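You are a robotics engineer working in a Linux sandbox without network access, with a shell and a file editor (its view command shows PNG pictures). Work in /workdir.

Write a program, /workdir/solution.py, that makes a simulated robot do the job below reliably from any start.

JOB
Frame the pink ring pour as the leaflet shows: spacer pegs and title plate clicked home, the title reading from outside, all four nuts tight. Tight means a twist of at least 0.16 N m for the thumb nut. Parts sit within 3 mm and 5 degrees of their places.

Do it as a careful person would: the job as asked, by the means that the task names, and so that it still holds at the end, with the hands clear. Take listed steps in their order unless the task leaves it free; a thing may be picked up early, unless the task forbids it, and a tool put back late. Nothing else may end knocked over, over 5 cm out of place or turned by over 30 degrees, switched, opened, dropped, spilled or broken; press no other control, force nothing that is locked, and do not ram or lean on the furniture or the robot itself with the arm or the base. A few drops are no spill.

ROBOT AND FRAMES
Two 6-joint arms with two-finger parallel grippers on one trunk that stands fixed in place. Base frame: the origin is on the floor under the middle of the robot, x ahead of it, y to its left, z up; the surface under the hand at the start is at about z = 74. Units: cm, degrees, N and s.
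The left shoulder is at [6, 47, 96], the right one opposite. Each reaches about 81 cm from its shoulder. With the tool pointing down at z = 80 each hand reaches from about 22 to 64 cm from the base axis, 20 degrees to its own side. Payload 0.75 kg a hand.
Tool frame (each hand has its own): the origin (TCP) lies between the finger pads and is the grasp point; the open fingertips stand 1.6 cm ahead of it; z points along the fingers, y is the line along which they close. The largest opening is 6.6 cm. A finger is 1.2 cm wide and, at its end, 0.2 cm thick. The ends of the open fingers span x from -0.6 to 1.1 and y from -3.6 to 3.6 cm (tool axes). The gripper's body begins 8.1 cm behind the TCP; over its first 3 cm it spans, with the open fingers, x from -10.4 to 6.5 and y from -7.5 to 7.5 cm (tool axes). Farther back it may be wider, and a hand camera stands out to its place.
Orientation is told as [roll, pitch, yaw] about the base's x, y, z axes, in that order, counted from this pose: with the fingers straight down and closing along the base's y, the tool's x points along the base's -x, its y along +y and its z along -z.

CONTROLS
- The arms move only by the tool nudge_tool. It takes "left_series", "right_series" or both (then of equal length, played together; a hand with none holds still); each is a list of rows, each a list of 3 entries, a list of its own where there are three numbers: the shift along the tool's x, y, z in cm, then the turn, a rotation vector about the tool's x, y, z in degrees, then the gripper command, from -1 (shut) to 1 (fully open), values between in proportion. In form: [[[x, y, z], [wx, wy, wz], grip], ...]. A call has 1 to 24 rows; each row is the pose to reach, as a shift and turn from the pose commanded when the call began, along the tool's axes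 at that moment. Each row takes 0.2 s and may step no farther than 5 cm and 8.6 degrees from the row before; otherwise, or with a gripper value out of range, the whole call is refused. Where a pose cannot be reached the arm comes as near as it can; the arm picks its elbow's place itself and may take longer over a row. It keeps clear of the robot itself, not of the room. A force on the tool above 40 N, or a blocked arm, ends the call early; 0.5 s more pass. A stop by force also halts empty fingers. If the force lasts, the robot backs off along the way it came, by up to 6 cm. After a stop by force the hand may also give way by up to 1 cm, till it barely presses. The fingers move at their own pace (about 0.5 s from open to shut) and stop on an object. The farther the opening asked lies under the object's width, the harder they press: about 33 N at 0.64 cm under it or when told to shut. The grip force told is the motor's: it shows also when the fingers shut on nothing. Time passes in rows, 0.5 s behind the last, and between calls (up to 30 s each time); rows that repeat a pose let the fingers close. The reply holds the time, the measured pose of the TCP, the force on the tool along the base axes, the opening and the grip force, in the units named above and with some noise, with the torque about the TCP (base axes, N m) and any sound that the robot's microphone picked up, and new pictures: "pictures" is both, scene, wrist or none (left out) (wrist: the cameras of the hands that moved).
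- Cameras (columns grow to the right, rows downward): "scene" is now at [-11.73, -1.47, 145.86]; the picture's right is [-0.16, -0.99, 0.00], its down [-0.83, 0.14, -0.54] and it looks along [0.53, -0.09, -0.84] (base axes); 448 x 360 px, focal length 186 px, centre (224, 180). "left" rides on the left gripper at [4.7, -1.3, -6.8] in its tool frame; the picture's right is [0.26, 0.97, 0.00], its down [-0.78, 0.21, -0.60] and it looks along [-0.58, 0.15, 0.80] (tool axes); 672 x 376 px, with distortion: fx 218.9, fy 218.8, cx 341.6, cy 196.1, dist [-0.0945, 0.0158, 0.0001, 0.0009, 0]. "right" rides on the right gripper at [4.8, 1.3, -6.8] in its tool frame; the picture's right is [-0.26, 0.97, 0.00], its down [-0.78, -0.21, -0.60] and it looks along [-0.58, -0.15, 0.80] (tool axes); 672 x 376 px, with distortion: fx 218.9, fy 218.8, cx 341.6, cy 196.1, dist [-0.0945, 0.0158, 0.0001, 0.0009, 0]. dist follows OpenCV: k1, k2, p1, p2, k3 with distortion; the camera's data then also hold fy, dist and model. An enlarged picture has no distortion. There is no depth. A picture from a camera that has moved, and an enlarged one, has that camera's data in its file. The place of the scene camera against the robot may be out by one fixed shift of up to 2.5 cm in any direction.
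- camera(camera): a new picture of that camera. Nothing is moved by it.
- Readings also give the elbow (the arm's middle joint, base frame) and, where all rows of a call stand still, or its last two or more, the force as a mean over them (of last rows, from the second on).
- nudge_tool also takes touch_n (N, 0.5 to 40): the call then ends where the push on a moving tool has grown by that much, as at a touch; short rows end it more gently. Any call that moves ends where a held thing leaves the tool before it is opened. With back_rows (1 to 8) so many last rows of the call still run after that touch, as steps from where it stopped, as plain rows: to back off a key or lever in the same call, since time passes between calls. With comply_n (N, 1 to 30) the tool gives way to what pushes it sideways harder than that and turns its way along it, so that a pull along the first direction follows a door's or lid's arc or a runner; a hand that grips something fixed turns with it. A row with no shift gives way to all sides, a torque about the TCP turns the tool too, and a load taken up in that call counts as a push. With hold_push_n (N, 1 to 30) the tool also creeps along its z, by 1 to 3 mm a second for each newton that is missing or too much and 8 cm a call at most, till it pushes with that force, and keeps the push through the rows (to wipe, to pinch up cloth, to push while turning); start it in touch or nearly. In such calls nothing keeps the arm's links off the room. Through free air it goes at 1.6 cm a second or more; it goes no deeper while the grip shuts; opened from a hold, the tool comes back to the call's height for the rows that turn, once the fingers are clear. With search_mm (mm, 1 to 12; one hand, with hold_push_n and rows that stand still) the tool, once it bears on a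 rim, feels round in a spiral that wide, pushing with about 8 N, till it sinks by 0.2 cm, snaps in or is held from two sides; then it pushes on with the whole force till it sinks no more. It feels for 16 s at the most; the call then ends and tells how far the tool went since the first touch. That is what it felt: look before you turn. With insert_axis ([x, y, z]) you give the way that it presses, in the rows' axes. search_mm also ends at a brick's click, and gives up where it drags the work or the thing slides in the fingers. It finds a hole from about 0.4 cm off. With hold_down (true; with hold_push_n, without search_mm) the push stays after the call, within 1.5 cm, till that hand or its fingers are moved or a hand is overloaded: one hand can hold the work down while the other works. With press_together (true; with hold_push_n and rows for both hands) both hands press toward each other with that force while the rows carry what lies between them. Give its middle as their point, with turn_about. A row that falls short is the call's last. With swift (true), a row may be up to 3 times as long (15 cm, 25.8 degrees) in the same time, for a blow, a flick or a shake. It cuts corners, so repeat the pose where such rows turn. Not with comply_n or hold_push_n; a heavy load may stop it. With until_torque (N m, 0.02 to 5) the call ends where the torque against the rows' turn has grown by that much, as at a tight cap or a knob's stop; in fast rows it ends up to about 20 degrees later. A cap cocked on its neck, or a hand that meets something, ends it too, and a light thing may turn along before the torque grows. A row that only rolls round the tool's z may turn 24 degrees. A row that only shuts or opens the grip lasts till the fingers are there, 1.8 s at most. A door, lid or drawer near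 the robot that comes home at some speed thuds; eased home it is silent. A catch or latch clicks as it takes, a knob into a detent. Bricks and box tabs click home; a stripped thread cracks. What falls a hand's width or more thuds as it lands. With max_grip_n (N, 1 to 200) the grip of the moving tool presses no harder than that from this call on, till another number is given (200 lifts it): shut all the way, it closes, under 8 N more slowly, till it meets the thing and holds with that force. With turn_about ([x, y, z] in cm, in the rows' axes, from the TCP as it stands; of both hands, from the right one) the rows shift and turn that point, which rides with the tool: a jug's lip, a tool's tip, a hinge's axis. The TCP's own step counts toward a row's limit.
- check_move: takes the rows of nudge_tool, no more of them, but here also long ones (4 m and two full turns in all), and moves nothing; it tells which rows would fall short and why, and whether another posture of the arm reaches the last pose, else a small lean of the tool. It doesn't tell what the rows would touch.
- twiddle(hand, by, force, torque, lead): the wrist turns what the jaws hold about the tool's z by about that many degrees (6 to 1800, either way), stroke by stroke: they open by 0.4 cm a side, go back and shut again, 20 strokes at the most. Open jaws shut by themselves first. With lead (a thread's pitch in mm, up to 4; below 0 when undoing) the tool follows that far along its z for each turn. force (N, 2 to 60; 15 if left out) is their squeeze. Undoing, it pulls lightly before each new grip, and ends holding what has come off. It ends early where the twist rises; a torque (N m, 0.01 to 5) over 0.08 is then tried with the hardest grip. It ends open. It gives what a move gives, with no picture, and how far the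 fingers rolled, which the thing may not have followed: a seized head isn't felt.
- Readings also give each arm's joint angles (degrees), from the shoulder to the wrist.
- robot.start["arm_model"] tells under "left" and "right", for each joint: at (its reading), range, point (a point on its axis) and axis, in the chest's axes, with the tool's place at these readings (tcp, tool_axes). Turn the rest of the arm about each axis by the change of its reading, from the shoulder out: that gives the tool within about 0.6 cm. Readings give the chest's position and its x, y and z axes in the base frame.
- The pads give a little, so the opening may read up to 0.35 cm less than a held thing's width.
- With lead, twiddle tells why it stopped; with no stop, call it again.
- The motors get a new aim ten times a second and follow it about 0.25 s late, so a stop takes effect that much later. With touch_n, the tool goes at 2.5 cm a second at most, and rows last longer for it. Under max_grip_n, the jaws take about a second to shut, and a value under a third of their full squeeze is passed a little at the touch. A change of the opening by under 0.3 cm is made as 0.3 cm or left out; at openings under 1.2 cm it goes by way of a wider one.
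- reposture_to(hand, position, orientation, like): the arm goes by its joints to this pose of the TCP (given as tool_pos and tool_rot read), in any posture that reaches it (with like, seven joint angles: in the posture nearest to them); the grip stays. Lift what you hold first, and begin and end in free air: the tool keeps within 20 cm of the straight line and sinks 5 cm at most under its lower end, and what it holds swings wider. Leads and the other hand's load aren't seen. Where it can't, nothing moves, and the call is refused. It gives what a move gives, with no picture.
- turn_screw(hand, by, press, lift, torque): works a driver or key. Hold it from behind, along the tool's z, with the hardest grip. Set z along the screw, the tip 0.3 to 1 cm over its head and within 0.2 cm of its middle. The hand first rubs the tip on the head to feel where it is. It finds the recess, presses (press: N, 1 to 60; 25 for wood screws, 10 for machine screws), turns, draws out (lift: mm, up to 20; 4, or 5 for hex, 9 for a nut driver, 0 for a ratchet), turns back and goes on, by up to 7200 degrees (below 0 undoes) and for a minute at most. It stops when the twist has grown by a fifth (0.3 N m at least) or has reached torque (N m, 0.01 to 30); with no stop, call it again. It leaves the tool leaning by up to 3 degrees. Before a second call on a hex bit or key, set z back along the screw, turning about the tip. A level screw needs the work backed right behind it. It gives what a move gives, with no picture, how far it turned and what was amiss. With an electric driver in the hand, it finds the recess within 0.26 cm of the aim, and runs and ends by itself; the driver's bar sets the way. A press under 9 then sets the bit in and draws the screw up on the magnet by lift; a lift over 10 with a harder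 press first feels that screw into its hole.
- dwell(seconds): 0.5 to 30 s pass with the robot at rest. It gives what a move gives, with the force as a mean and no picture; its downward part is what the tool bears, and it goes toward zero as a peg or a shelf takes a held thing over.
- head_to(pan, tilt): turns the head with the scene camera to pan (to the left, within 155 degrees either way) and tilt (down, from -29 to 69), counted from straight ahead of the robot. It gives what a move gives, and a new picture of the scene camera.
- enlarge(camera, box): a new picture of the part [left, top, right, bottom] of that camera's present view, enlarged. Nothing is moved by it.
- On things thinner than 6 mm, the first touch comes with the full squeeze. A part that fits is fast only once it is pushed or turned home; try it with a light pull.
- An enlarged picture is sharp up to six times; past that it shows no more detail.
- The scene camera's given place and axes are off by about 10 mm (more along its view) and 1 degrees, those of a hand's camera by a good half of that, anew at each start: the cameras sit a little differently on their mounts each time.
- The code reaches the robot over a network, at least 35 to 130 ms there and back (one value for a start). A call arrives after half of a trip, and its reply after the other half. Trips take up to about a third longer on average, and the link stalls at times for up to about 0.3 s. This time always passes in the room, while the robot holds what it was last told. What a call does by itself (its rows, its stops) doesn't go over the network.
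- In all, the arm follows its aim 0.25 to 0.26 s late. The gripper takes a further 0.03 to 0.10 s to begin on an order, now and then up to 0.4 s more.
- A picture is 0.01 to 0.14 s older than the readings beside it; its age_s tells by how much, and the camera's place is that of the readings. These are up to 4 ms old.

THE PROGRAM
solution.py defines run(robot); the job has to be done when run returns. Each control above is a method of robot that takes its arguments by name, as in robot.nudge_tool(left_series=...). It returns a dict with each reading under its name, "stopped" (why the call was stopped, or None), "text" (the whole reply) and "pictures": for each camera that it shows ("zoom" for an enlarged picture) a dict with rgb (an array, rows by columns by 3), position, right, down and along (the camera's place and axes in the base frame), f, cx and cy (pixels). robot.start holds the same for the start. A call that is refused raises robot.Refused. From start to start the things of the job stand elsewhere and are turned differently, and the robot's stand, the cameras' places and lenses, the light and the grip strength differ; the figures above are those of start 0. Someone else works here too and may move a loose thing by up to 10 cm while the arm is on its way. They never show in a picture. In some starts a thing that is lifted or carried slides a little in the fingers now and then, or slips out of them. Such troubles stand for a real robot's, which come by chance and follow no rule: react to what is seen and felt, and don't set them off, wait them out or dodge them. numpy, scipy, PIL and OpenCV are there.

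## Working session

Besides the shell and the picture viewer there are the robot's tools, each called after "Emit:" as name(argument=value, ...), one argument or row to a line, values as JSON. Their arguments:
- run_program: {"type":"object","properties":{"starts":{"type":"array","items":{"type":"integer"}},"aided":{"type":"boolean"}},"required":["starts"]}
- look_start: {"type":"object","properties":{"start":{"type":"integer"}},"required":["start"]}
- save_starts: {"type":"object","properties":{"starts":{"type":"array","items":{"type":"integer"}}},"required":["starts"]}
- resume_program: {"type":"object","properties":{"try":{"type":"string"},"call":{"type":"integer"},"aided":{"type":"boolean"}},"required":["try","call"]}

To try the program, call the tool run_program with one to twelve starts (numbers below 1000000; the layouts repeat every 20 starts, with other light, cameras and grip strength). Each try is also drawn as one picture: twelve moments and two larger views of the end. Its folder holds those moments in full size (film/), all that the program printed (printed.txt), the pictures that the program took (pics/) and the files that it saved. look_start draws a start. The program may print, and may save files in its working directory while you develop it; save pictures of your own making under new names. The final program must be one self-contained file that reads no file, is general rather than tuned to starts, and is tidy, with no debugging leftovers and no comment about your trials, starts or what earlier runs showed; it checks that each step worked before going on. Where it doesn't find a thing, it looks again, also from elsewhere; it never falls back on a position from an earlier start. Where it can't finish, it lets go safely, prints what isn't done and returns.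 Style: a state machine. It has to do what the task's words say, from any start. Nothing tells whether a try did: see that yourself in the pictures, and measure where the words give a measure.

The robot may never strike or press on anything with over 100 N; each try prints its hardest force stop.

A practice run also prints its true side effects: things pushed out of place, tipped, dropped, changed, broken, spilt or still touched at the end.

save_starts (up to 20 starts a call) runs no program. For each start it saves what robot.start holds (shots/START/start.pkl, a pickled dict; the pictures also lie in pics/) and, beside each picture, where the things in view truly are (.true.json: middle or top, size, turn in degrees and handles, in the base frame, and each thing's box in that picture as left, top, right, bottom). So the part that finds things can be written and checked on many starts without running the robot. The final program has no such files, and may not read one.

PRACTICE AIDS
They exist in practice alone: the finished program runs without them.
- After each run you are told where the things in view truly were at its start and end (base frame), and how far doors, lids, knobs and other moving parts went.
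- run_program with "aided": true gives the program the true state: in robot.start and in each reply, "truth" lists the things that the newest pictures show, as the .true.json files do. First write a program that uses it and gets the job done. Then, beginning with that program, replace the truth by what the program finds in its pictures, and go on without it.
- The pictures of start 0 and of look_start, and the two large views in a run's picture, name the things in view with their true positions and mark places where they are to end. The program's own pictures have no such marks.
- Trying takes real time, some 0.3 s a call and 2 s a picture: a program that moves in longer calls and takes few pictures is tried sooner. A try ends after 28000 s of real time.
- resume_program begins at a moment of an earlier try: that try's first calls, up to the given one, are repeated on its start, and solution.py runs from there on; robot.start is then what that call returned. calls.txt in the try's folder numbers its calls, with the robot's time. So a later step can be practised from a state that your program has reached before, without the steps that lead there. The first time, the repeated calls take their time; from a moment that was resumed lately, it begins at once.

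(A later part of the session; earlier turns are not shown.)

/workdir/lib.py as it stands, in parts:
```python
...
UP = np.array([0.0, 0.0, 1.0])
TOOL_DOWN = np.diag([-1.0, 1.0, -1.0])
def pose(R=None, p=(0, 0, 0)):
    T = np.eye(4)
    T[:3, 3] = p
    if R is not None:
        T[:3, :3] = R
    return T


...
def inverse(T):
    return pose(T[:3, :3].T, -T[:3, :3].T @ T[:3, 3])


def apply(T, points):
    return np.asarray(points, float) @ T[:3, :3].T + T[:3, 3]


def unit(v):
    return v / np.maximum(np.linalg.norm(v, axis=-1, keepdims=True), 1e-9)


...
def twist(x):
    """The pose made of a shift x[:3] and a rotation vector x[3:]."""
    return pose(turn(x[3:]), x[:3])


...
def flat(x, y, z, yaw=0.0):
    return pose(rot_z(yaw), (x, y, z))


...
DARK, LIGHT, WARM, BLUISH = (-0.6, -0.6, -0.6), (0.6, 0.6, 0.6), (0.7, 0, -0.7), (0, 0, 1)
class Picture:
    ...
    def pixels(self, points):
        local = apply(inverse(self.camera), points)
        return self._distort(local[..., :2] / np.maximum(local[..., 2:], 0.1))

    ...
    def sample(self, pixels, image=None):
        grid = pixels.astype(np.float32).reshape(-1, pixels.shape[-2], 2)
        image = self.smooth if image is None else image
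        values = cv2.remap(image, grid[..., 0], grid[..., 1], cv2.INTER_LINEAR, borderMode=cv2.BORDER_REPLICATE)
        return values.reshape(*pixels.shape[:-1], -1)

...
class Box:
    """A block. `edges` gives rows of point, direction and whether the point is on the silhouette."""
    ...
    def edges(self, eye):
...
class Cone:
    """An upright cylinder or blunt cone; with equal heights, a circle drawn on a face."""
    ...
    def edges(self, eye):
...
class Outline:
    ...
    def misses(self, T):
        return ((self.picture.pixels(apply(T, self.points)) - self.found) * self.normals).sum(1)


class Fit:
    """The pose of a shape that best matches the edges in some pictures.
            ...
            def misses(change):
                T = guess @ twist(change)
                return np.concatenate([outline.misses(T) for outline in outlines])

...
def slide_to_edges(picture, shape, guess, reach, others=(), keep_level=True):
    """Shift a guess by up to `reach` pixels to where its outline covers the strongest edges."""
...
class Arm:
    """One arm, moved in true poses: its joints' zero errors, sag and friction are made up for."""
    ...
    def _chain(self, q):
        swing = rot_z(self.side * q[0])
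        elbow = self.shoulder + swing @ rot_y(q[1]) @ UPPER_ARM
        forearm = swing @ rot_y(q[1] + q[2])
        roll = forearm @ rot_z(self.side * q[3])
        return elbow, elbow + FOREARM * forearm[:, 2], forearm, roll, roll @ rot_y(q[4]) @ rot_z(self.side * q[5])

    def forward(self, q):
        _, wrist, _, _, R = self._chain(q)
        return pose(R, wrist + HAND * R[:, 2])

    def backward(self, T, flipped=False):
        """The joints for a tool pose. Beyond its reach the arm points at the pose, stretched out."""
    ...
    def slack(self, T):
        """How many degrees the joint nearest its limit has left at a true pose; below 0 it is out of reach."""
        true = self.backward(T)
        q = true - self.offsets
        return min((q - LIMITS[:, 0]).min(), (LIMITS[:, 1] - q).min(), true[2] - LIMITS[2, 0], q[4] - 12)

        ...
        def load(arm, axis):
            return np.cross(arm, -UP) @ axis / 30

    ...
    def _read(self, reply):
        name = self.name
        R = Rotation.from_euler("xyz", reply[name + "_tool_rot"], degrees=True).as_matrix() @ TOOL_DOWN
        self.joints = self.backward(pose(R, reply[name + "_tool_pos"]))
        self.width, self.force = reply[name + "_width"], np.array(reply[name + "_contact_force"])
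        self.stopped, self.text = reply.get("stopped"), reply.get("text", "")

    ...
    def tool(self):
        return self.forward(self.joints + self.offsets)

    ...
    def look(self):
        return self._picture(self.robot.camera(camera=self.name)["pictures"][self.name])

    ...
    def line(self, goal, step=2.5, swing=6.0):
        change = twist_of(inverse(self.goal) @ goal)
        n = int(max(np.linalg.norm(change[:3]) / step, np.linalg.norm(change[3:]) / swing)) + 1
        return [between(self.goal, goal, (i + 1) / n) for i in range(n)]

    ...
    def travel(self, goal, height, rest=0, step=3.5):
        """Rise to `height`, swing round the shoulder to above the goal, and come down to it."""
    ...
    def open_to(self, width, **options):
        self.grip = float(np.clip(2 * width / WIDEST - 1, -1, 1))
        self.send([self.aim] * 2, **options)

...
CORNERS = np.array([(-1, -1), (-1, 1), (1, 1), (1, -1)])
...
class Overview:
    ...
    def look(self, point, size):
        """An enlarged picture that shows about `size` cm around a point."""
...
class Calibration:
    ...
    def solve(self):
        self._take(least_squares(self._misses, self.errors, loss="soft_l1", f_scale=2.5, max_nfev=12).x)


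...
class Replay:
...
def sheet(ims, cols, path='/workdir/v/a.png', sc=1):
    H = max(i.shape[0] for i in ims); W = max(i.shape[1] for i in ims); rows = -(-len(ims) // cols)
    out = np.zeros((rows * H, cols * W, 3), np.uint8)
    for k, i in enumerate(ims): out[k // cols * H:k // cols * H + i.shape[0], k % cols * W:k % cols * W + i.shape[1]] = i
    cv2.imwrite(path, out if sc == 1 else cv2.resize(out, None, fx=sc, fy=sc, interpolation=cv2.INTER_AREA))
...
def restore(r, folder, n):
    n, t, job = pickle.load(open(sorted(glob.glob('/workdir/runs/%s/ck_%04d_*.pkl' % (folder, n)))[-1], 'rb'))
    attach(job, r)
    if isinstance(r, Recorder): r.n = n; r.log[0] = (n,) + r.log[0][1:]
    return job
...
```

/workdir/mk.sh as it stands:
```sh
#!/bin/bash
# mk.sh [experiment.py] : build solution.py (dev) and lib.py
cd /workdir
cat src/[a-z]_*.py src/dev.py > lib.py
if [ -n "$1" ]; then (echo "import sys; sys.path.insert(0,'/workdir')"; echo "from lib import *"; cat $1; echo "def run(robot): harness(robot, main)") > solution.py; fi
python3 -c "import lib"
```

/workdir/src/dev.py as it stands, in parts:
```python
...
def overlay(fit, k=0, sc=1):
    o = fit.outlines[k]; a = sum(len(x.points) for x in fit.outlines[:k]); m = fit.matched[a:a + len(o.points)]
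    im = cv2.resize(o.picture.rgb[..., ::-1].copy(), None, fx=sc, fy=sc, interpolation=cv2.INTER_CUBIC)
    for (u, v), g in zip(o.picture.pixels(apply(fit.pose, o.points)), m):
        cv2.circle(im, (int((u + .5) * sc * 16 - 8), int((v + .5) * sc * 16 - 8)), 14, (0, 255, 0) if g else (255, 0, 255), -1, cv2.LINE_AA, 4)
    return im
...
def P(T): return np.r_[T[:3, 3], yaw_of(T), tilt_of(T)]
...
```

View /workdir/v/a.png

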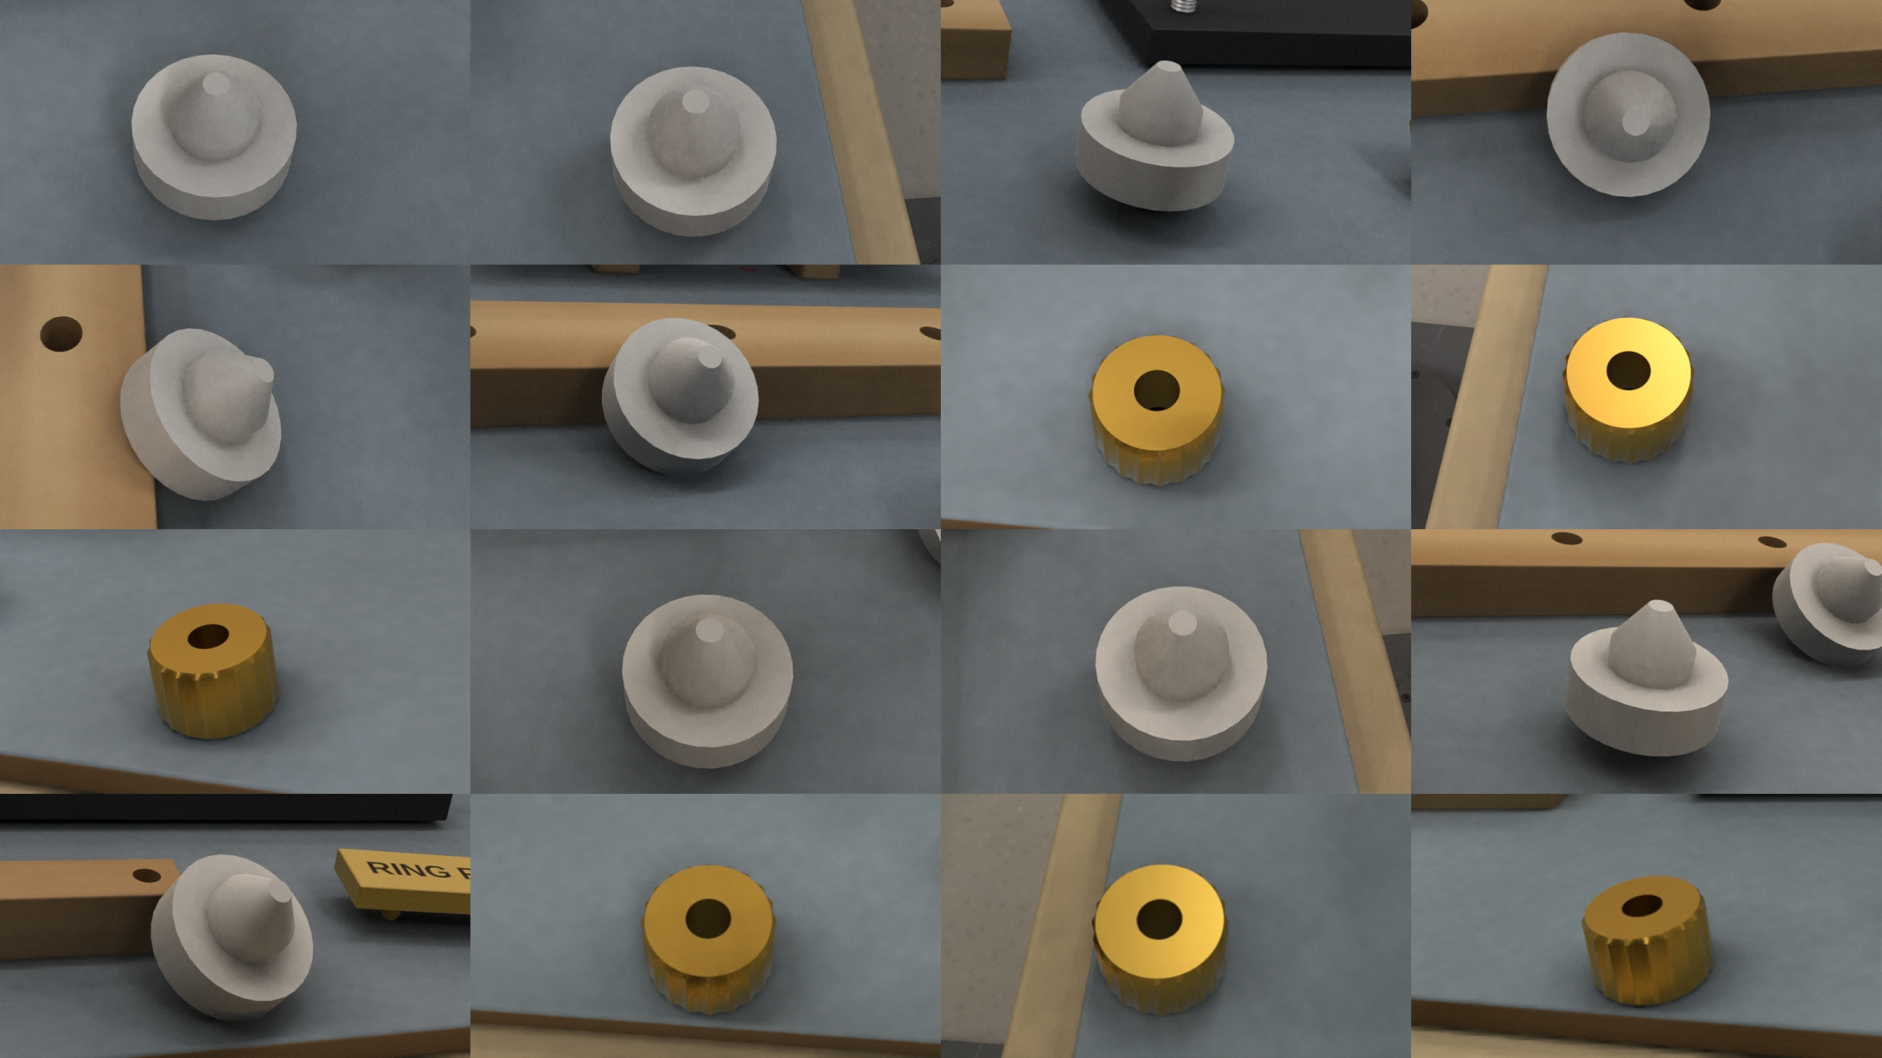

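```bash
cd /workdir && grep '#' runs/014_start10/out.txt | cut -c1-200; cat > t8.py <<'E'
from lib import *
S=pickle.load(open('runs/014_start2/shots.pkl','rb'));S2=pickle.load(open('runs/014_start10/shots.pkl','rb'))
sheet([s[3].rgb[::-1,::-1,::-1] for s in [S[9],S[11],S2[7],S2[9],S[13],S[15],S[16],S[18],S[19],S[21],S[22],S[24],S[25],S[27],S[29]]]+[S[27][2].rgb[::-1,::-1,::-1]],4,sc=.65)
E
python3 t8.py
```

```text
== #45 91s cal
    #71 136s nudge_tool: right hand out of reach, approached as far as the arm can: row 1 (row 1: the arm would meet the robot's body; short by 0.7 cm and 0.0 degrees)
```

View /workdir/v/a.png

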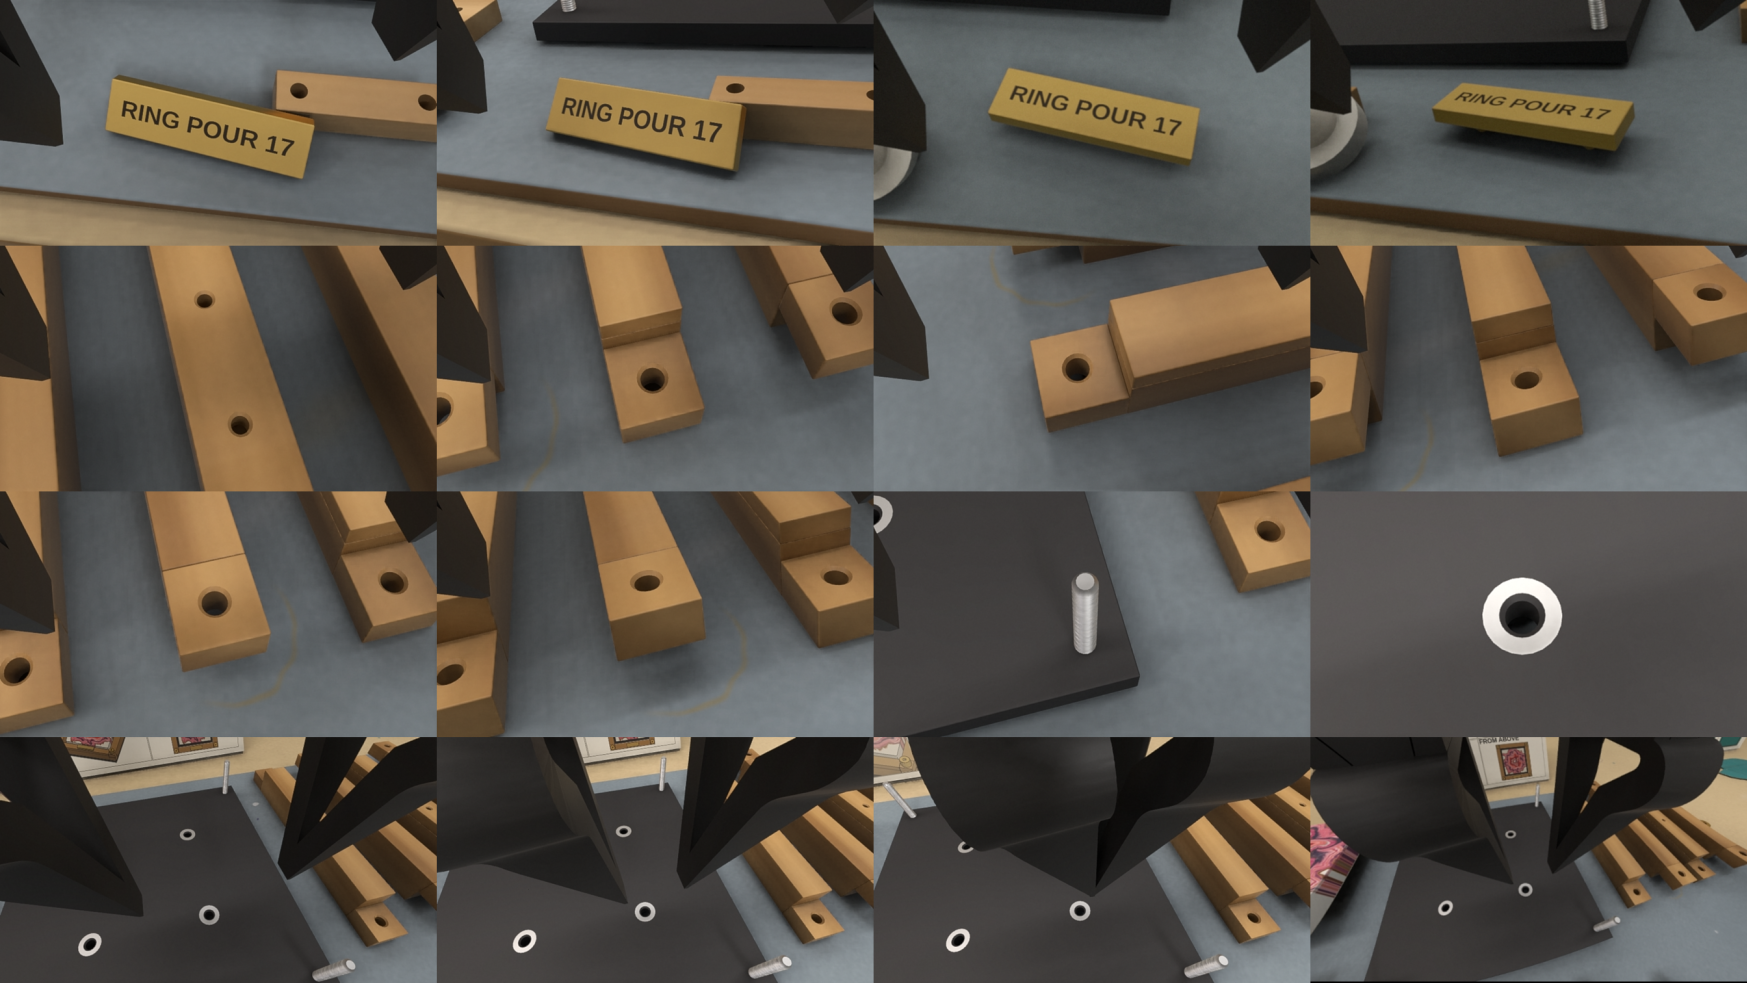

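```bash
cd /workdir && cat > t9.py <<'E'
from lib import *
r=Replay('runs/014_start10'); job=restore(r,'014_start10',45); a=job.left
L=[e for e in r.log if e[1]=='nudge_tool' and 'left_series' in e[2]][-36:]
prev=None
for n,name,k,e in L[:26]:
    a._read(e); rows=k['left_series']
    T=a.forward(a.joints); d=a.backward(T@twist(np.r_[rows[-1][0],rows[-1][1]]))-a.joints
    if prev is not None: print(n,len(rows),'cmd',d if len(rows)==3 else '','moved',a.joints-prev,a.tool()[:3,3])
    prev=a.joints
E
python3 t9.py
```

```text
150 3 cmd [-0.21 -1.22  0.85  0.64 -0.6  -0.69] moved [-0.16  0.07  0.22  0.67 -0.74 -0.39] [37.72  4.74 84.28]
151 3 cmd [ 0.26 -0.83 -0.04 -0.54  0.58 -0.01] moved [ 0.01 -0.56  0.08 -0.23  0.67 -0.  ] [37.67  4.91 84.76]
152 3 cmd [ 0.15  1.01 -0.03  0.01 -0.53 -0.  ] moved [ 0.02 -0.05  0.06 -0.17 -0.62 -0.03] [37.82  4.78 84.78]
153 3 cmd [ 0.    0.61 -0.71  0.41  0.51  0.  ] moved [-0.01  0.04 -0.05  0.08  0.41 -0.04] [37.73  4.87 84.76]
154 3 cmd [ 0.03  0.09  0.   -0.   -0.38  0.68] moved [ 0.02  0.02 -0.08  0.01 -0.24  0.32] [37.79  4.76 84.78]
155 6 cmd  moved [ 0.04  1.29  0.59  0.23 -1.77  0.01] [37.72  4.66 83.31]
156 9 cmd  moved [ -3.77  -3.63   4.07   0.06  -0.33 -13.7 ] [39.57  7.81 84.63]
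157 3 cmd [-0.07 -1.    0.08 -0.55  0.01  0.  ] moved [-0.08 -0.03  0.17 -0.34 -0.13  0.04] [39.68  7.96 84.57]
158 3 cmd [-0.   -0.55 -0.72 -0.01  0.44  0.  ] moved [ 0.02 -0.05 -0.22 -0.17  0.44 -0.01] [39.69  8.   84.72]
159 3 cmd [-0.03 -0.03  0.77  0.52 -0.49 -0.01] moved [-0.06 -0.04  0.3   0.2  -0.52 -0.03] [39.7   7.97 84.61]
160 3 cmd [ 0.    0.   -0.77 -0.    0.5  -0.  ] moved [ 0.04 -0.01 -0.01  0.01  0.33  0.03] [39.6   8.03 84.62]
161 3 cmd [ 0.   -0.   -0.46 -0.   -0.   -0.  ] moved [-0.02 -0.07 -0.4   0.09  0.18 -0.04] [39.7   7.9  84.88]
162 3 cmd [-0.    1.    0.83  0.01 -0.48 -0.  ] moved [-0.02 -0.02  0.31  0.16 -0.77 -0.09] [39.75  7.79 84.74]
163 6 cmd  moved [ 0.05  1.48  0.54 -0.09 -1.32  0.02] [39.64  7.9  83.15]
164 17 cmd  moved [ -5.1   10.25 -22.42   0.13  11.96 -69.18] [46.48  7.58 84.66]
165 3 cmd [ 0.    0.01 -0.75 -0.53  0.42  0.68] moved [ 0.03  0.11  0.02 -0.28  0.3  -0.01] [46.43  7.72 84.54]
166 3 cmd [-0.04 -0.98 -0.43  0.   -0.4   0.46] moved [-0.05 -0.05 -0.43 -0.17 -0.32  0.48] [46.73  7.58 84.82]
167 3 cmd [ 0.   -0.02  0.92  0.46  0.42 -0.68] moved [ 0.02 -0.04  0.03  0.16  0.7   0.01] [46.51  7.7  84.84]
168 3 cmd [-0.    0.01  0.56  0.   -0.7  -0.46] moved [-0.03  0.22  0.17  0.09 -0.68 -0.47] [46.59  7.62 84.54]
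169 3 cmd [-0.   -0.63  0.05 -0.    0.43  0.68] moved [-0.01 -0.08  0.18  0.23  0.29 -0.04] [46.42  7.68 84.53]
170 3 cmd [ 0.   -0.11 -0.68 -0.56 -0.4   0.49] moved [-0.01 -0.2  -0.15 -0.39 -0.64  0.55] [46.76  7.56 84.81]
171 6 cmd  moved [ 0.02  0.63  1.79 -0.27 -2.11  0.13] [46.66  7.76 83.26]
172 14 cmd  moved [ 12.52 -12.92  21.73   0.27  -8.59  46.24] [34.19  4.25 84.59]
173 3 cmd [-0.25 -0.95 -0.04  0.4   0.51  0.01] moved [ 0.01  0.04 -0.12  0.29  0.68  0.12] [34.    4.35 84.61]
174 3 cmd [-0.15 -0.59  0.07 -0.48 -0.63 -0.66] moved [-0.01 -0.04  0.06 -0.44 -0.6  -0.16] [34.23  4.27 84.62]
```

```bash
cd /workdir && cat > t9.py <<'E'
from lib import *
D=[]
for f in ['014_start10','014_start2','013_start4','013_start18']:
    r=Replay('runs/'+f)
    for name in('left','right'):
        a=Arm(r,name); aim=None; seq=[]
        for n,c,k,e in r.log:
            if c=='reposture_to' and k['hand']==name:
                aim=pose(Rotation.from_euler('xyz',k['orientation'],degrees=True).as_matrix()@TOOL_DOWN,k['position'])
            if c=='nudge_tool' and name+'_series' in k:
                if 'out of reach' in e['text']: break
                rows=k[name+'_series']; Ts=[aim@twist(np.r_[x[0],x[1]]) for x in rows]; aim=Ts[-1]; a._read(e)
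                seq.append((np.array([a.backward(T) for T in Ts]),a.joints,len(rows)>2 and rows[-1]==rows[-3],len(rows)==3))
        D.append((a,seq))
def feats(a,q):
    elbow,wrist,fore,roll,R=a._chain(q); ld=lambda v,ax:np.cross(v,-UP)@ax/30; p=fore[:,1]; h=10*R[:,2]; x=5*R[:,0]
    return [[1],[1,ld(elbow-a.shoulder,p),ld(wrist-elbow,p),ld(h,p)],[1,ld(wrist-elbow,p),ld(h,p)],[1,ld(h,a.side*fore[:,2]),ld(x,a.side*fore[:,2])],[1,ld(h,roll[:,1]),ld(x,roll[:,1])],[1,ld(x,a.side*R[:,2])]]
for j in range(6):
    best=[]
    for f in np.arange(0,1,.05):
        A=[];y=[];sm=[];G=[]
        for g,(a,seq) in enumerate(D):
            s=seq[0][0][0,j]
            for Q,q,rest,small in seq:
                for c in Q[:,j]: s=np.clip(s,c-f,c+f)
                if rest: A.append(feats(a,q)[j]); y.append(q[j]-s); sm.append(small); G.append(g)
        A=np.array(A);y=np.array(y);sm=np.array(sm);G=np.array(G); c=np.linalg.lstsq(A,y,rcond=None)[0]; e=y-A@c
        dd=np.diff(e)[sm[1:]]
        best.append((e[~sm].std(),dd.std(),f,c,np.array([e[G==g].mean() for g in range(len(D))])))
    print(j,'long: %.2f (%.2f) f=%.2f'%min(best)[:3],min(best)[3],min(best)[4],'| small steps: (%.2f) %.2f f=%.2f'%min(best,key=lambda b:b[1])[:3])
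E
python3 t9.py
```

```text
0 long: 0.16 (0.13) f=0.15 [-0.] [ 0.03 -0.01  0.05 -0.09 -0.05 -0.03  0.02  0.04] | small steps: (0.16) 0.13 f=0.15
1 long: 0.24 (0.21) f=0.70 [ 0.87  0.9  -0.41  0.19] [ 0.    0.08  0.07 -0.07  0.01  0.03 -0.06 -0.12] | small steps: (0.31) 0.13 f=0.95
2 long: 0.40 (0.05) f=0.50 [-0.26  0.99  0.09] [ 0.   -0.11 -0.04  0.09 -0.12 -0.07  0.06  0.26] | small steps: (0.43) 0.00 f=0.70
3 long: 0.22 (0.04) f=0.15 [ 0.    1.17 -0.52] [ 0.02 -0.16 -0.01  0.07  0.04  0.11 -0.05 -0.03] | small steps: (0.28) 0.00 f=0.40
4 long: 0.30 (0.12) f=0.15 [-0.1   0.69 -0.36] [-0.06  0.08  0.06 -0.07  0.03  0.    0.06 -0.1 ] | small steps: (0.33) 0.02 f=0.00
5 long: 0.29 (0.30) f=0.25 [-0.02  0.47] [-0.03  0.2   0.04 -0.15 -0.09 -0.12  0.02  0.13] | small steps: (0.37) 0.05 f=0.00
```

```bash
cd /workdir && sed -i 's/rows\[-1\]==rows\[-3\]/np.allclose(np.r_[rows[-1][0],rows[-1][1]],np.r_[rows[-3][0],rows[-3][1]],atol=1e-3)/' t9.py && python3 t9.py
```

```text
0 long: 0.15 (0.04) f=0.20 [0.02] [ 0.02  0.01  0.01 -0.05 -0.08 -0.04  0.03 -0.01] | small steps: (0.15) 0.04 f=0.20
1 long: 0.23 (0.18) f=0.70 [ 0.54  0.9  -0.02 -0.14] [ 0.01  0.06  0.02 -0.04 -0.   -0.   -0.04 -0.13] | small steps: (0.24) 0.17 f=0.80
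2 long: 0.37 (0.34) f=0.55 [0.36 0.26 0.53] [ 0.05 -0.1  -0.05  0.05 -0.1  -0.1   0.02  0.27] | small steps: (0.40) 0.29 f=0.35
3 long: 0.24 (0.18) f=0.10 [-0.03  1.46 -0.28] [-0.01 -0.07 -0.03  0.07  0.08  0.12  0.    0.03] | small steps: (0.24) 0.18 f=0.10
4 long: 0.29 (0.35) f=0.15 [-0.06  0.13 -0.56] [-0.03  0.05  0.04 -0.1   0.03  0.    0.07 -0.14] | small steps: (0.32) 0.26 f=0.00
5 long: 0.31 (0.22) f=0.25 [-0.01  0.48] [-0.02  0.14  0.03 -0.12 -0.11 -0.09  0.01  0.07] | small steps: (0.31) 0.22 f=0.25
```

```bash
cd /workdir && cat >> src/dev.py <<'E'
def revive(p): p.smooth = cv2.GaussianBlur(p.rgb.astype(np.float32), (0, 0), 0.7); return p
def shape_fit(views, fn, par, rounds=5, reaches=(10, 6, 4, 3), free=(.5, .5, .5, 5, 5, 5)):
    keys = list(par); par = dict(par)
    for k in range(rounds):
        H = np.eye(len(keys)); g = np.zeros(len(keys)); fits = []
        for v in views:
            fit = Fit([v[0]], fn(**par), v[1], free, reaches); v[1] = T = fit.pose; fits.append(fit)
            if not fit.outlines: continue
            o = fit.outlines[0]; eye = apply(inverse(T), v[0].camera[:3, 3]); r = o.misses(T); pts = o.points; J = []
            for key in keys:
                Q = np.concatenate([p.edges(eye) for p in fn(**dict(par, **{key: par[key] + 1e-4}))])[:, :3]
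                if len(Q) == len(o.kept): o.points = Q[o.kept]; J.append((o.misses(T) - r) / 1e-4); o.points = pts
                else: J.append(0 * r)
            J = np.stack(J, 1); J[abs(J) > 500] = 0; K = np.stack([(o.misses(T @ twist(e * 1e-3)) - r) / 1e-3 for e in np.eye(6)], 1)
            w = (o.weights / (1 + (r / (3 if k < rounds - 2 else 1.2)) ** 2) ** 2)[:, None]; M = np.linalg.inv(K.T @ (K * w) + np.diag(1 / np.array(free) ** 2)); C = J.T @ (K * w)
            H += J.T @ (J * w) - C @ M @ C.T; g += J.T @ (w[:, 0] * r) - C @ M @ (K.T @ (w[:, 0] * r))
        for key, x in zip(keys, np.clip(-np.linalg.solve(H, g), -.1, .1)): par[key] += x
    print({k: round(float(v), 3) for k, v in par.items()}, np.array([f.quality for f in fits]))
    return par, fits
E
./mk.sh; cat > t10.py <<'E'
from lib import *
S=pickle.load(open('runs/014_start2/shots.pkl','rb'));S2=pickle.load(open('runs/014_start10/shots.pkl','rb'))
def peg(t=.7,rb=.7,hb=.25,rt=.2,ht=1.2): return [Cone((0,0),(-t,0),1.3,LIGHT,40),Cone((0,0),(0,hb),rb,None,20,(True,False),.1),Cone((0,0),(hb,ht),(rb,rt),None,20,(False,True),.1)]
def nut(r=.96,rh=.33,rk=1.,h=1.2): return [Cone((0,0),(-h,-.1),rk,WARM,32,(True,False),.15),Cone((0,0),0,r,None,32),Cone((0,0),0,rh,DARK,16)]
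def plate(t=.5,w=.8): return [Box((-w,-2.9,-t),(w,2.9,0),WARM,.2)]
ims=[]
def go(L,fn,par,dz,yaw=0):
    V=[]
    for s in L:
        p=revive(s[3]); T=slide_to_edges(p,fn(**par),flat(*(s[1]+[0,0,dz]),yaw),40); V.append([p,T])
    par,fits=shape_fit(V,fn,par,7); ims.extend(overlay(f)[::-1,::-1] for f in fits[:3:2])
    for f,s in zip(fits,L): print(P(f.pose)-np.r_[s[1],0,0])
go(S[0:3]+S2[0:3],peg,dict(t=.7,rb=.7,hb=.25,rt=.2,ht=1.2),.1)
go(S[6:9]+S2[4:7],nut,dict(r=.96,rh=.33,rk=1.),.6)
go(S2[7:11],plate,dict(t=.5,w=.8),.55,-9)
sheet(ims,3,sc=.8)
E
python3 t10.py
```

```text
{'t': 0.807, 'rb': 0.701, 'hb': 0.168, 'rt': 0.201, 'ht': 1.103} [0.84 0.84 0.77 0.87 0.85 0.77]
[ 0.15  0.22 -0.03 -0.    0.22]
[ 0.13  0.2  -0.01  0.    0.22]
[ 0.1   0.19 -0.01 -0.01  0.13]
[-0.13 -0.09 -0.06 -0.    0.11]
[-0.13  0.03 -0.05 -0.    0.43]
[-0.18 -0.11 -0.06 -0.01  0.27]
{'r': 0.935, 'rh': 0.333, 'rk': 0.994} [0.91 0.94 0.99 0.92 0.89 0.97]
[-0.17  0.2   0.28 -0.01  1.05]
[-0.21  0.15  0.33  0.    0.62]
[-0.14  0.26  0.4  -0.    0.34]
[-0.11 -0.13  0.32 -0.01  0.91]
[-0.17 -0.21  0.39 -0.01  0.4 ]
[-0.19 -0.14  0.41  0.    0.28]
{'t': 0.478, 'w': 0.787} [1.   0.91 0.98 0.84]
[ 0.04 -0.08  0.37 -9.12  1.46]
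[ 0.04 -0.15  0.31 -8.8   6.13]
[ 0.08 -0.05  0.38 -8.87  0.95]
[ 0.22 -0.24 -0.02 -8.91 13.45]
```

View /workdir/v/a.png

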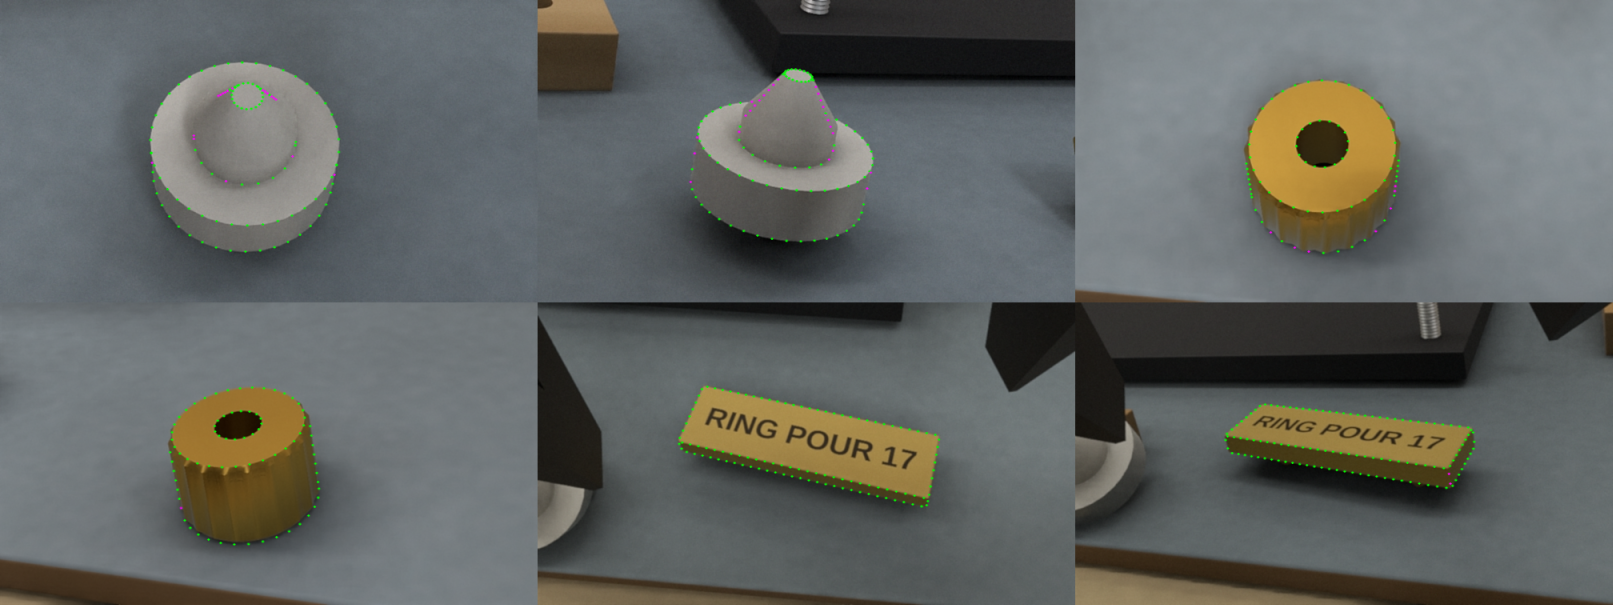

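```bash
cd /workdir && cat > t10.py <<'E'
from lib import *
S=pickle.load(open('runs/014_start2/shots.pkl','rb'));S2=pickle.load(open('runs/014_start10/shots.pkl','rb'))
r=Replay('runs/014_start2'); J=restore(r,'014_start2',45); r=Replay('runs/014_start10'); J2=restore(r,'014_start10',45)
ims=[]
def low(lap=8.55,h=1.4,ro=.42,ri=.3,rp=.35,at=9.8,pa=1.8,H=2.8,end=11):
    return [Box((-lap,-1.2,0),(lap,1.2,H),WARM,.3),Box((-end,-1.2,0),(-lap,1.2,h),WARM,.2),Box((lap,-1.2,0),(end,1.2,h),WARM,.2)]+[Cone((s*at,0),h,ro,DARK,16) for s in(-1,1)]+[Cone((s*pa,0),H,rp,DARK,16) for s in(-1,1)]
V=[]
for L,j,ks in((S,J,range(13,19)),(S2,J2,range(11,17))):
    T=j.back@flat(2,-27.2,-1.1)
    for k in ks:
        for p in L[k][2:]: revive(p); V.append([p,Fit([p],low(),T,(.5,.5,.3,1,1,1),(20,12,8,5,3)).pose])
par,fits=shape_fit(V,low,dict(lap=8.55,h=1.4,ro=.42,rp=.35,at=9.8,pa=1.8,H=2.8),6,(6,4,3),(.3,.3,.3,1,1,1))
print(np.array([P(f.pose) for f in fits])[::2]); ims+=[overlay(fits[k])[::-1,::-1] for k in(1,5,7)]
def back(th=.9,ro=.75,ri=.42,rs=.25,top=3.8,rt=.17,ch=3.5,g=4.25,s=9.8):
    return ([Box((-11,-11,-th),(11,11,0),DARK,.3)]+[Cone(c*s,(0,ch),rs,BLUISH,12,(False,False)) for c in CORNERS]+[Cone(c*s,(ch,top),(rs,rt),BLUISH,12,(False,True),.1) for c in CORNERS]
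      +[Cone(c*g,0,ro,LIGHT,16) for c in CORNERS]+[Cone(c*g,0,ri,DARK,16) for c in CORNERS])
V=[]
for L,j in((S,J),(S2,J2)):
    for s in L:
        if s[0] in('stud','grommet','plate'):
            for p in s[2:4 if s[0]=='stud' else 3]: revive(p); V.append([p,Fit([p],back(),j.back,(.3,.3,.3,.3,.3,.3),(12,8,5,3)).pose])
par,fits=shape_fit(V,back,dict(th=.9,ro=.75,ri=.42,rs=.25,top=3.8,rt=.17,g=4.25,s=9.8),6,(8,5,3),(.2,.2,.2,.2,.2,.2))
print(np.array([P(f.pose) for f in fits])); ims+=[overlay(fits[k])[::-1,::-1] for k in(2,5,7)]
sheet(ims,3,sc=.9)
E
python3 t10.py
```

```text
{'lap': 8.563, 'h': 1.359, 'ro': 0.449, 'rp': 0.244, 'at': 9.793, 'pa': 1.811, 'H': 2.794} [0.99 0.83 0.9  0.88 0.98 0.96 0.88 0.89 0.86 0.83 0.97 0.97 0.97 0.81 0.89 0.88 0.96 0.98 0.88 0.84 0.84 0.86 0.97 0.96]
[[ 48.47 -33.76  74.45  -0.57   2.23]
 [ 48.38 -33.69  74.51  -0.69   0.22]
 [ 48.48 -33.7   74.5   -0.76   1.04]
 [ 48.43 -33.69  74.5   -0.81   0.4 ]
 [ 48.46 -33.71  74.42  -0.73   0.33]
 [ 48.53 -33.62  74.55  -0.71   0.27]
 [ 48.71 -37.93  74.53   0.36   0.48]
 [ 48.64 -38.02  74.54   0.35   0.35]
 [ 48.73 -37.95  74.55   0.37   0.2 ]
 [ 48.68 -38.02  74.56   0.2    0.43]
 [ 48.76 -37.95  74.46   0.51   0.32]
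 [ 48.74 -37.98  74.57   0.25   0.09]]
{'th': 0.88, 'ro': 0.766, 'ri': 0.368, 'rs': 0.286, 'top': 3.793, 'rt': 0.2, 'g': 4.243, 's': 9.805} [0.91 0.98 0.8  0.97 0.91 0.84 0.96 0.89 0.95 0.94 0.91 0.64 0.98 0.95 0.86 0.94 0.93 0.98]
[[ 46.73  -6.46  75.7   -0.79   0.21]
 [ 46.65  -6.45  75.67  -0.81   0.16]
 [ 46.69  -6.39  75.68  -0.64   0.23]
 [ 46.73  -6.44  75.67  -0.69   0.11]
 [ 46.77  -6.42  75.65  -0.7    0.04]
 [ 46.69  -6.37  76.01  -0.65   0.64]
 [ 46.71  -6.45  75.67  -0.65   0.02]
 [ 46.72  -6.47  75.8   -0.66   0.33]
 [ 46.72  -6.4   75.64  -0.72   0.05]
 [ 46.41 -10.77  75.72   0.38   0.14]
 [ 46.49 -10.84  75.73   0.4    0.05]
 [ 46.17 -11.23  75.86  -1.45   0.13]
 [ 46.61 -10.78  75.66   0.22   0.31]
 [ 46.52 -10.73  75.68   0.32   0.13]
 [ 46.49 -10.73  75.76   0.35   0.13]
 [ 46.46 -10.83  75.71   0.4    0.05]
 [ 46.47 -10.88  75.94   0.38   0.47]
 [ 46.46 -10.72  75.69   0.37   0.15]]
```

View /workdir/v/a.png

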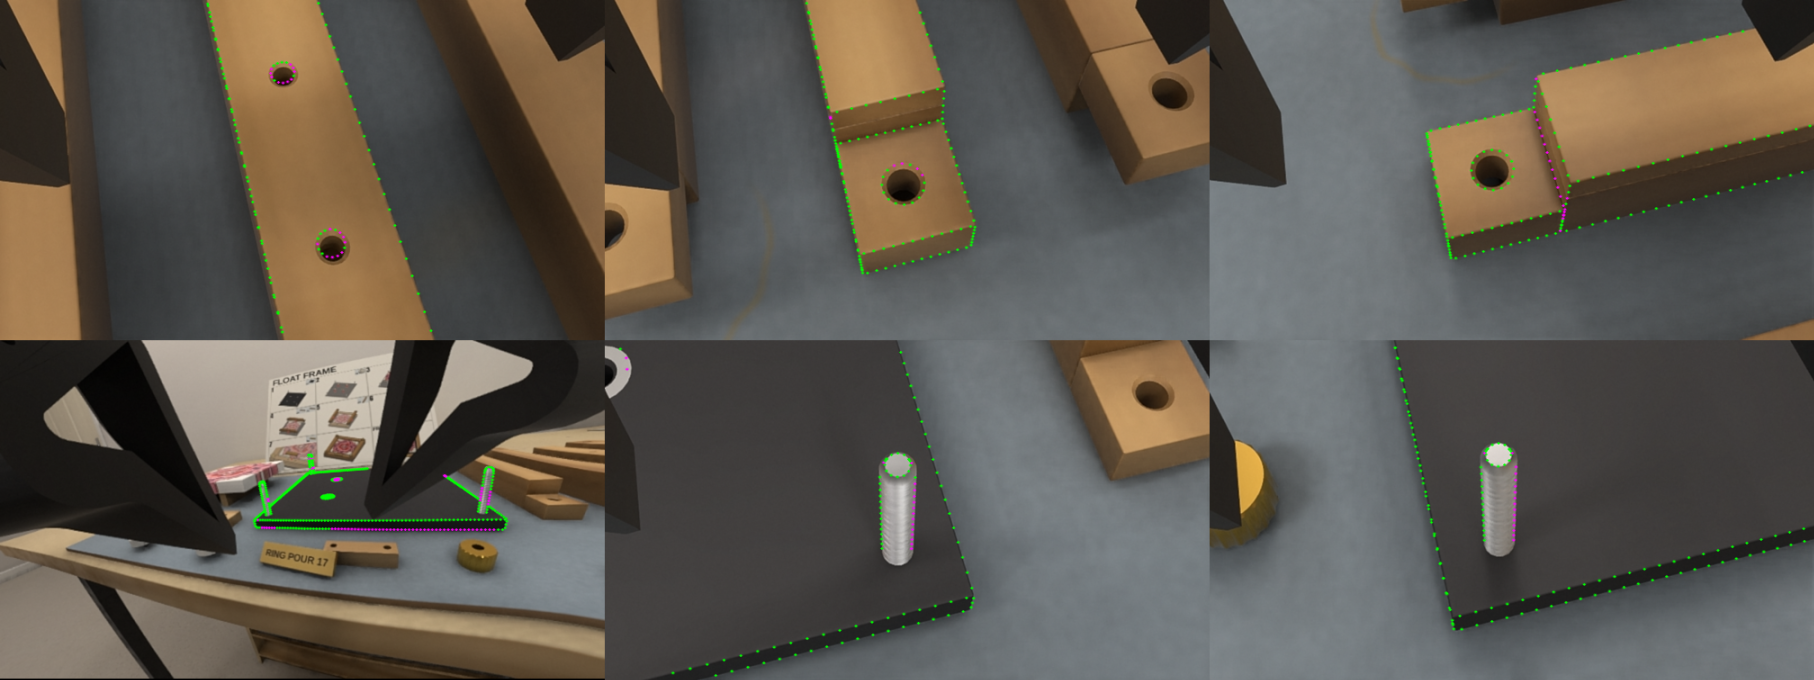

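```bash
cd /workdir && cat > x1.py <<'E'
def main(robot):
    job=restore(robot,'014_start2',45); a=job.right; ov=job.overview
    eye=(ov.correction@ov.wide.told)[:3,3]; p=np.array([42,-22,96.]); v=unit(p-eye); z=unit(np.cross(UP,v)); out=[]
    a.open_to(3)
    for x in (-v,np.cross(v,z)*np.sign(np.cross(v,z)[2])):
        R=np.stack([x,np.cross(z,x),z],1); g=pose(R,p); print(a.backward(g),a.slack(g))
        a.travel(g,0,rest=3); T=a.tool(); pic=ov.look(p-5*z,20); out.append((T,pic,a.width))
        left=job.left
        for d in (0,):
            pass
    pickle.dump(out,open('shots.pkl','wb'))
E
./mk.sh x1.py
```

```text
(no output)
```

Emit:
resume_program(
  try="014_start2",
  call=45,
)

```text
start 2: the program ran to its end; ended at 103 s after 5 calls; force stops 0; side effects: none; picture: runs/015_start2/film.png
truly, at the start (base frame, cm): frame back middle [46.8, -6.0, 77.0], turned -90.0 degrees; pink ring pour middle [49.7, 17.5, 77.9], turned -90.0 degrees; drilled rail middle [48.8, -33.2, 76.0], turned -180.0 degrees; plain rail middle [48.8, -22.0, 76.0], turned -180.0 degrees; plain rail middle [48.8, -27.6, 76.0], turned -180.0 degrees; plain rail middle [48.8, -38.8, 76.0], turned -180.0 degrees; spacer peg middle [30.8, 6.7, 75.9], turned -129.0 degrees; spacer peg middle [42.0, 32.3, 75.3], turned 30.0 degrees; spacer peg middle [30.8, 16.7, 75.9], turned 145.0 degrees; spacer peg middle [34.4, 21.7, 75.8], turned -53.0 degrees; thumb nut middle [30.0, -20.0, 75.2], turned 71.0 degrees; thumb nut middle [46.1, -45.3, 74.6], turned -128.0 degrees; thumb nut middle [31.7, -13.2, 75.2], turned -54.0 degrees; thumb nut middle [31.0, -45.3, 74.6], turned 6.0 degrees; title plate middle [30.6, -1.7, 75.1], turned -98.0 degrees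; framing work board middle [45.0, -6.0, 75.5], turned -90.0 degrees
truly, at the end (base frame, cm): frame back middle [46.8, -6.0, 77.0], turned -90.0 degrees; pink ring pour middle [49.7, 17.5, 77.9], turned -90.0 degrees; drilled rail middle [48.8, -33.2, 76.0], turned -180.0 degrees; plain rail middle [48.8, -22.0, 76.0], turned -180.0 degrees; plain rail middle [48.8, -27.6, 76.0], turned -180.0 degrees; plain rail middle [48.8, -38.8, 76.0], turned -180.0 degrees; spacer peg middle [30.8, 6.7, 75.9], turned -129.0 degrees; spacer peg middle [42.0, 32.3, 75.3], turned 30.0 degrees; spacer peg middle [30.8, 16.7, 75.9], turned 145.0 degrees; spacer peg middle [34.4, 21.7, 75.8], turned -53.0 degrees; thumb nut middle [30.0, -20.0, 75.2], turned 71.0 degrees; thumb nut middle [46.1, -45.3, 74.6], turned -128.0 degrees; thumb nut middle [31.7, -13.2, 75.2], turned -54.0 degrees; title plate middle [30.6, -1.7, 75.1], turned -98.0 degrees; framing work board middle [45.0, -6.0, 75.5], turned -90.0 degrees; leaflet middle [76.3, -1.0, 87.3], turned -87.0 degrees
```

```bash
cd /workdir && cat runs/015_start2/out.txt; ls runs/015_start2/pics; head -3 runs/015_start2/calls.txt; tail -2 runs/015_start2/calls.txt; cat > t11.py <<'E'
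from lib import *
O=pickle.load(open('runs/015_start2/shots.pkl','rb')); ims=[]; sc=40
for k,(T,pic,w) in enumerate(O):
    A,Z=np.meshgrid(np.arange(-11,10,1/sc),np.arange(-14,4,1/sc))
    Q=np.stack([0*A,A,Z],-1) if k==0 else np.stack([A,0*A,Z],-1)
    im=pic.sample(pic.pixels(apply(T,Q)),pic.rgb)[...,::-1]; im=(255*(im/255.)**.6).astype(np.uint8).copy()
    for a in range(-10,10): cv2.line(im,((a+11)*sc,0),((a+11)*sc,2000),(0,255,255) if a%5 else (0,0,255),1)
    for z in range(-14,4): cv2.line(im,(0,(z+14)*sc),(2000,(z+14)*sc),(0,255,255) if z%5 else (0,0,255),1)
    ims.append(im); print(w)
sheet(ims,2)
E
python3 t11.py
```

```text
[ 13.22  18.21 134.33 123.15  74.14 -25.19] 39.59324980787707
[ 13.22  18.21 134.33 123.15  74.14  64.81] 39.59324980787707
063_zoom.json
063_zoom.png
065_zoom.json
065_zoom.png
1 1.3 s reposture_to
2 5.0 s nudge_tool
3 5.8 s reposture_to
49 102.8 s nudge_tool
50 102.9 s enlarge
3.01
3.01
```

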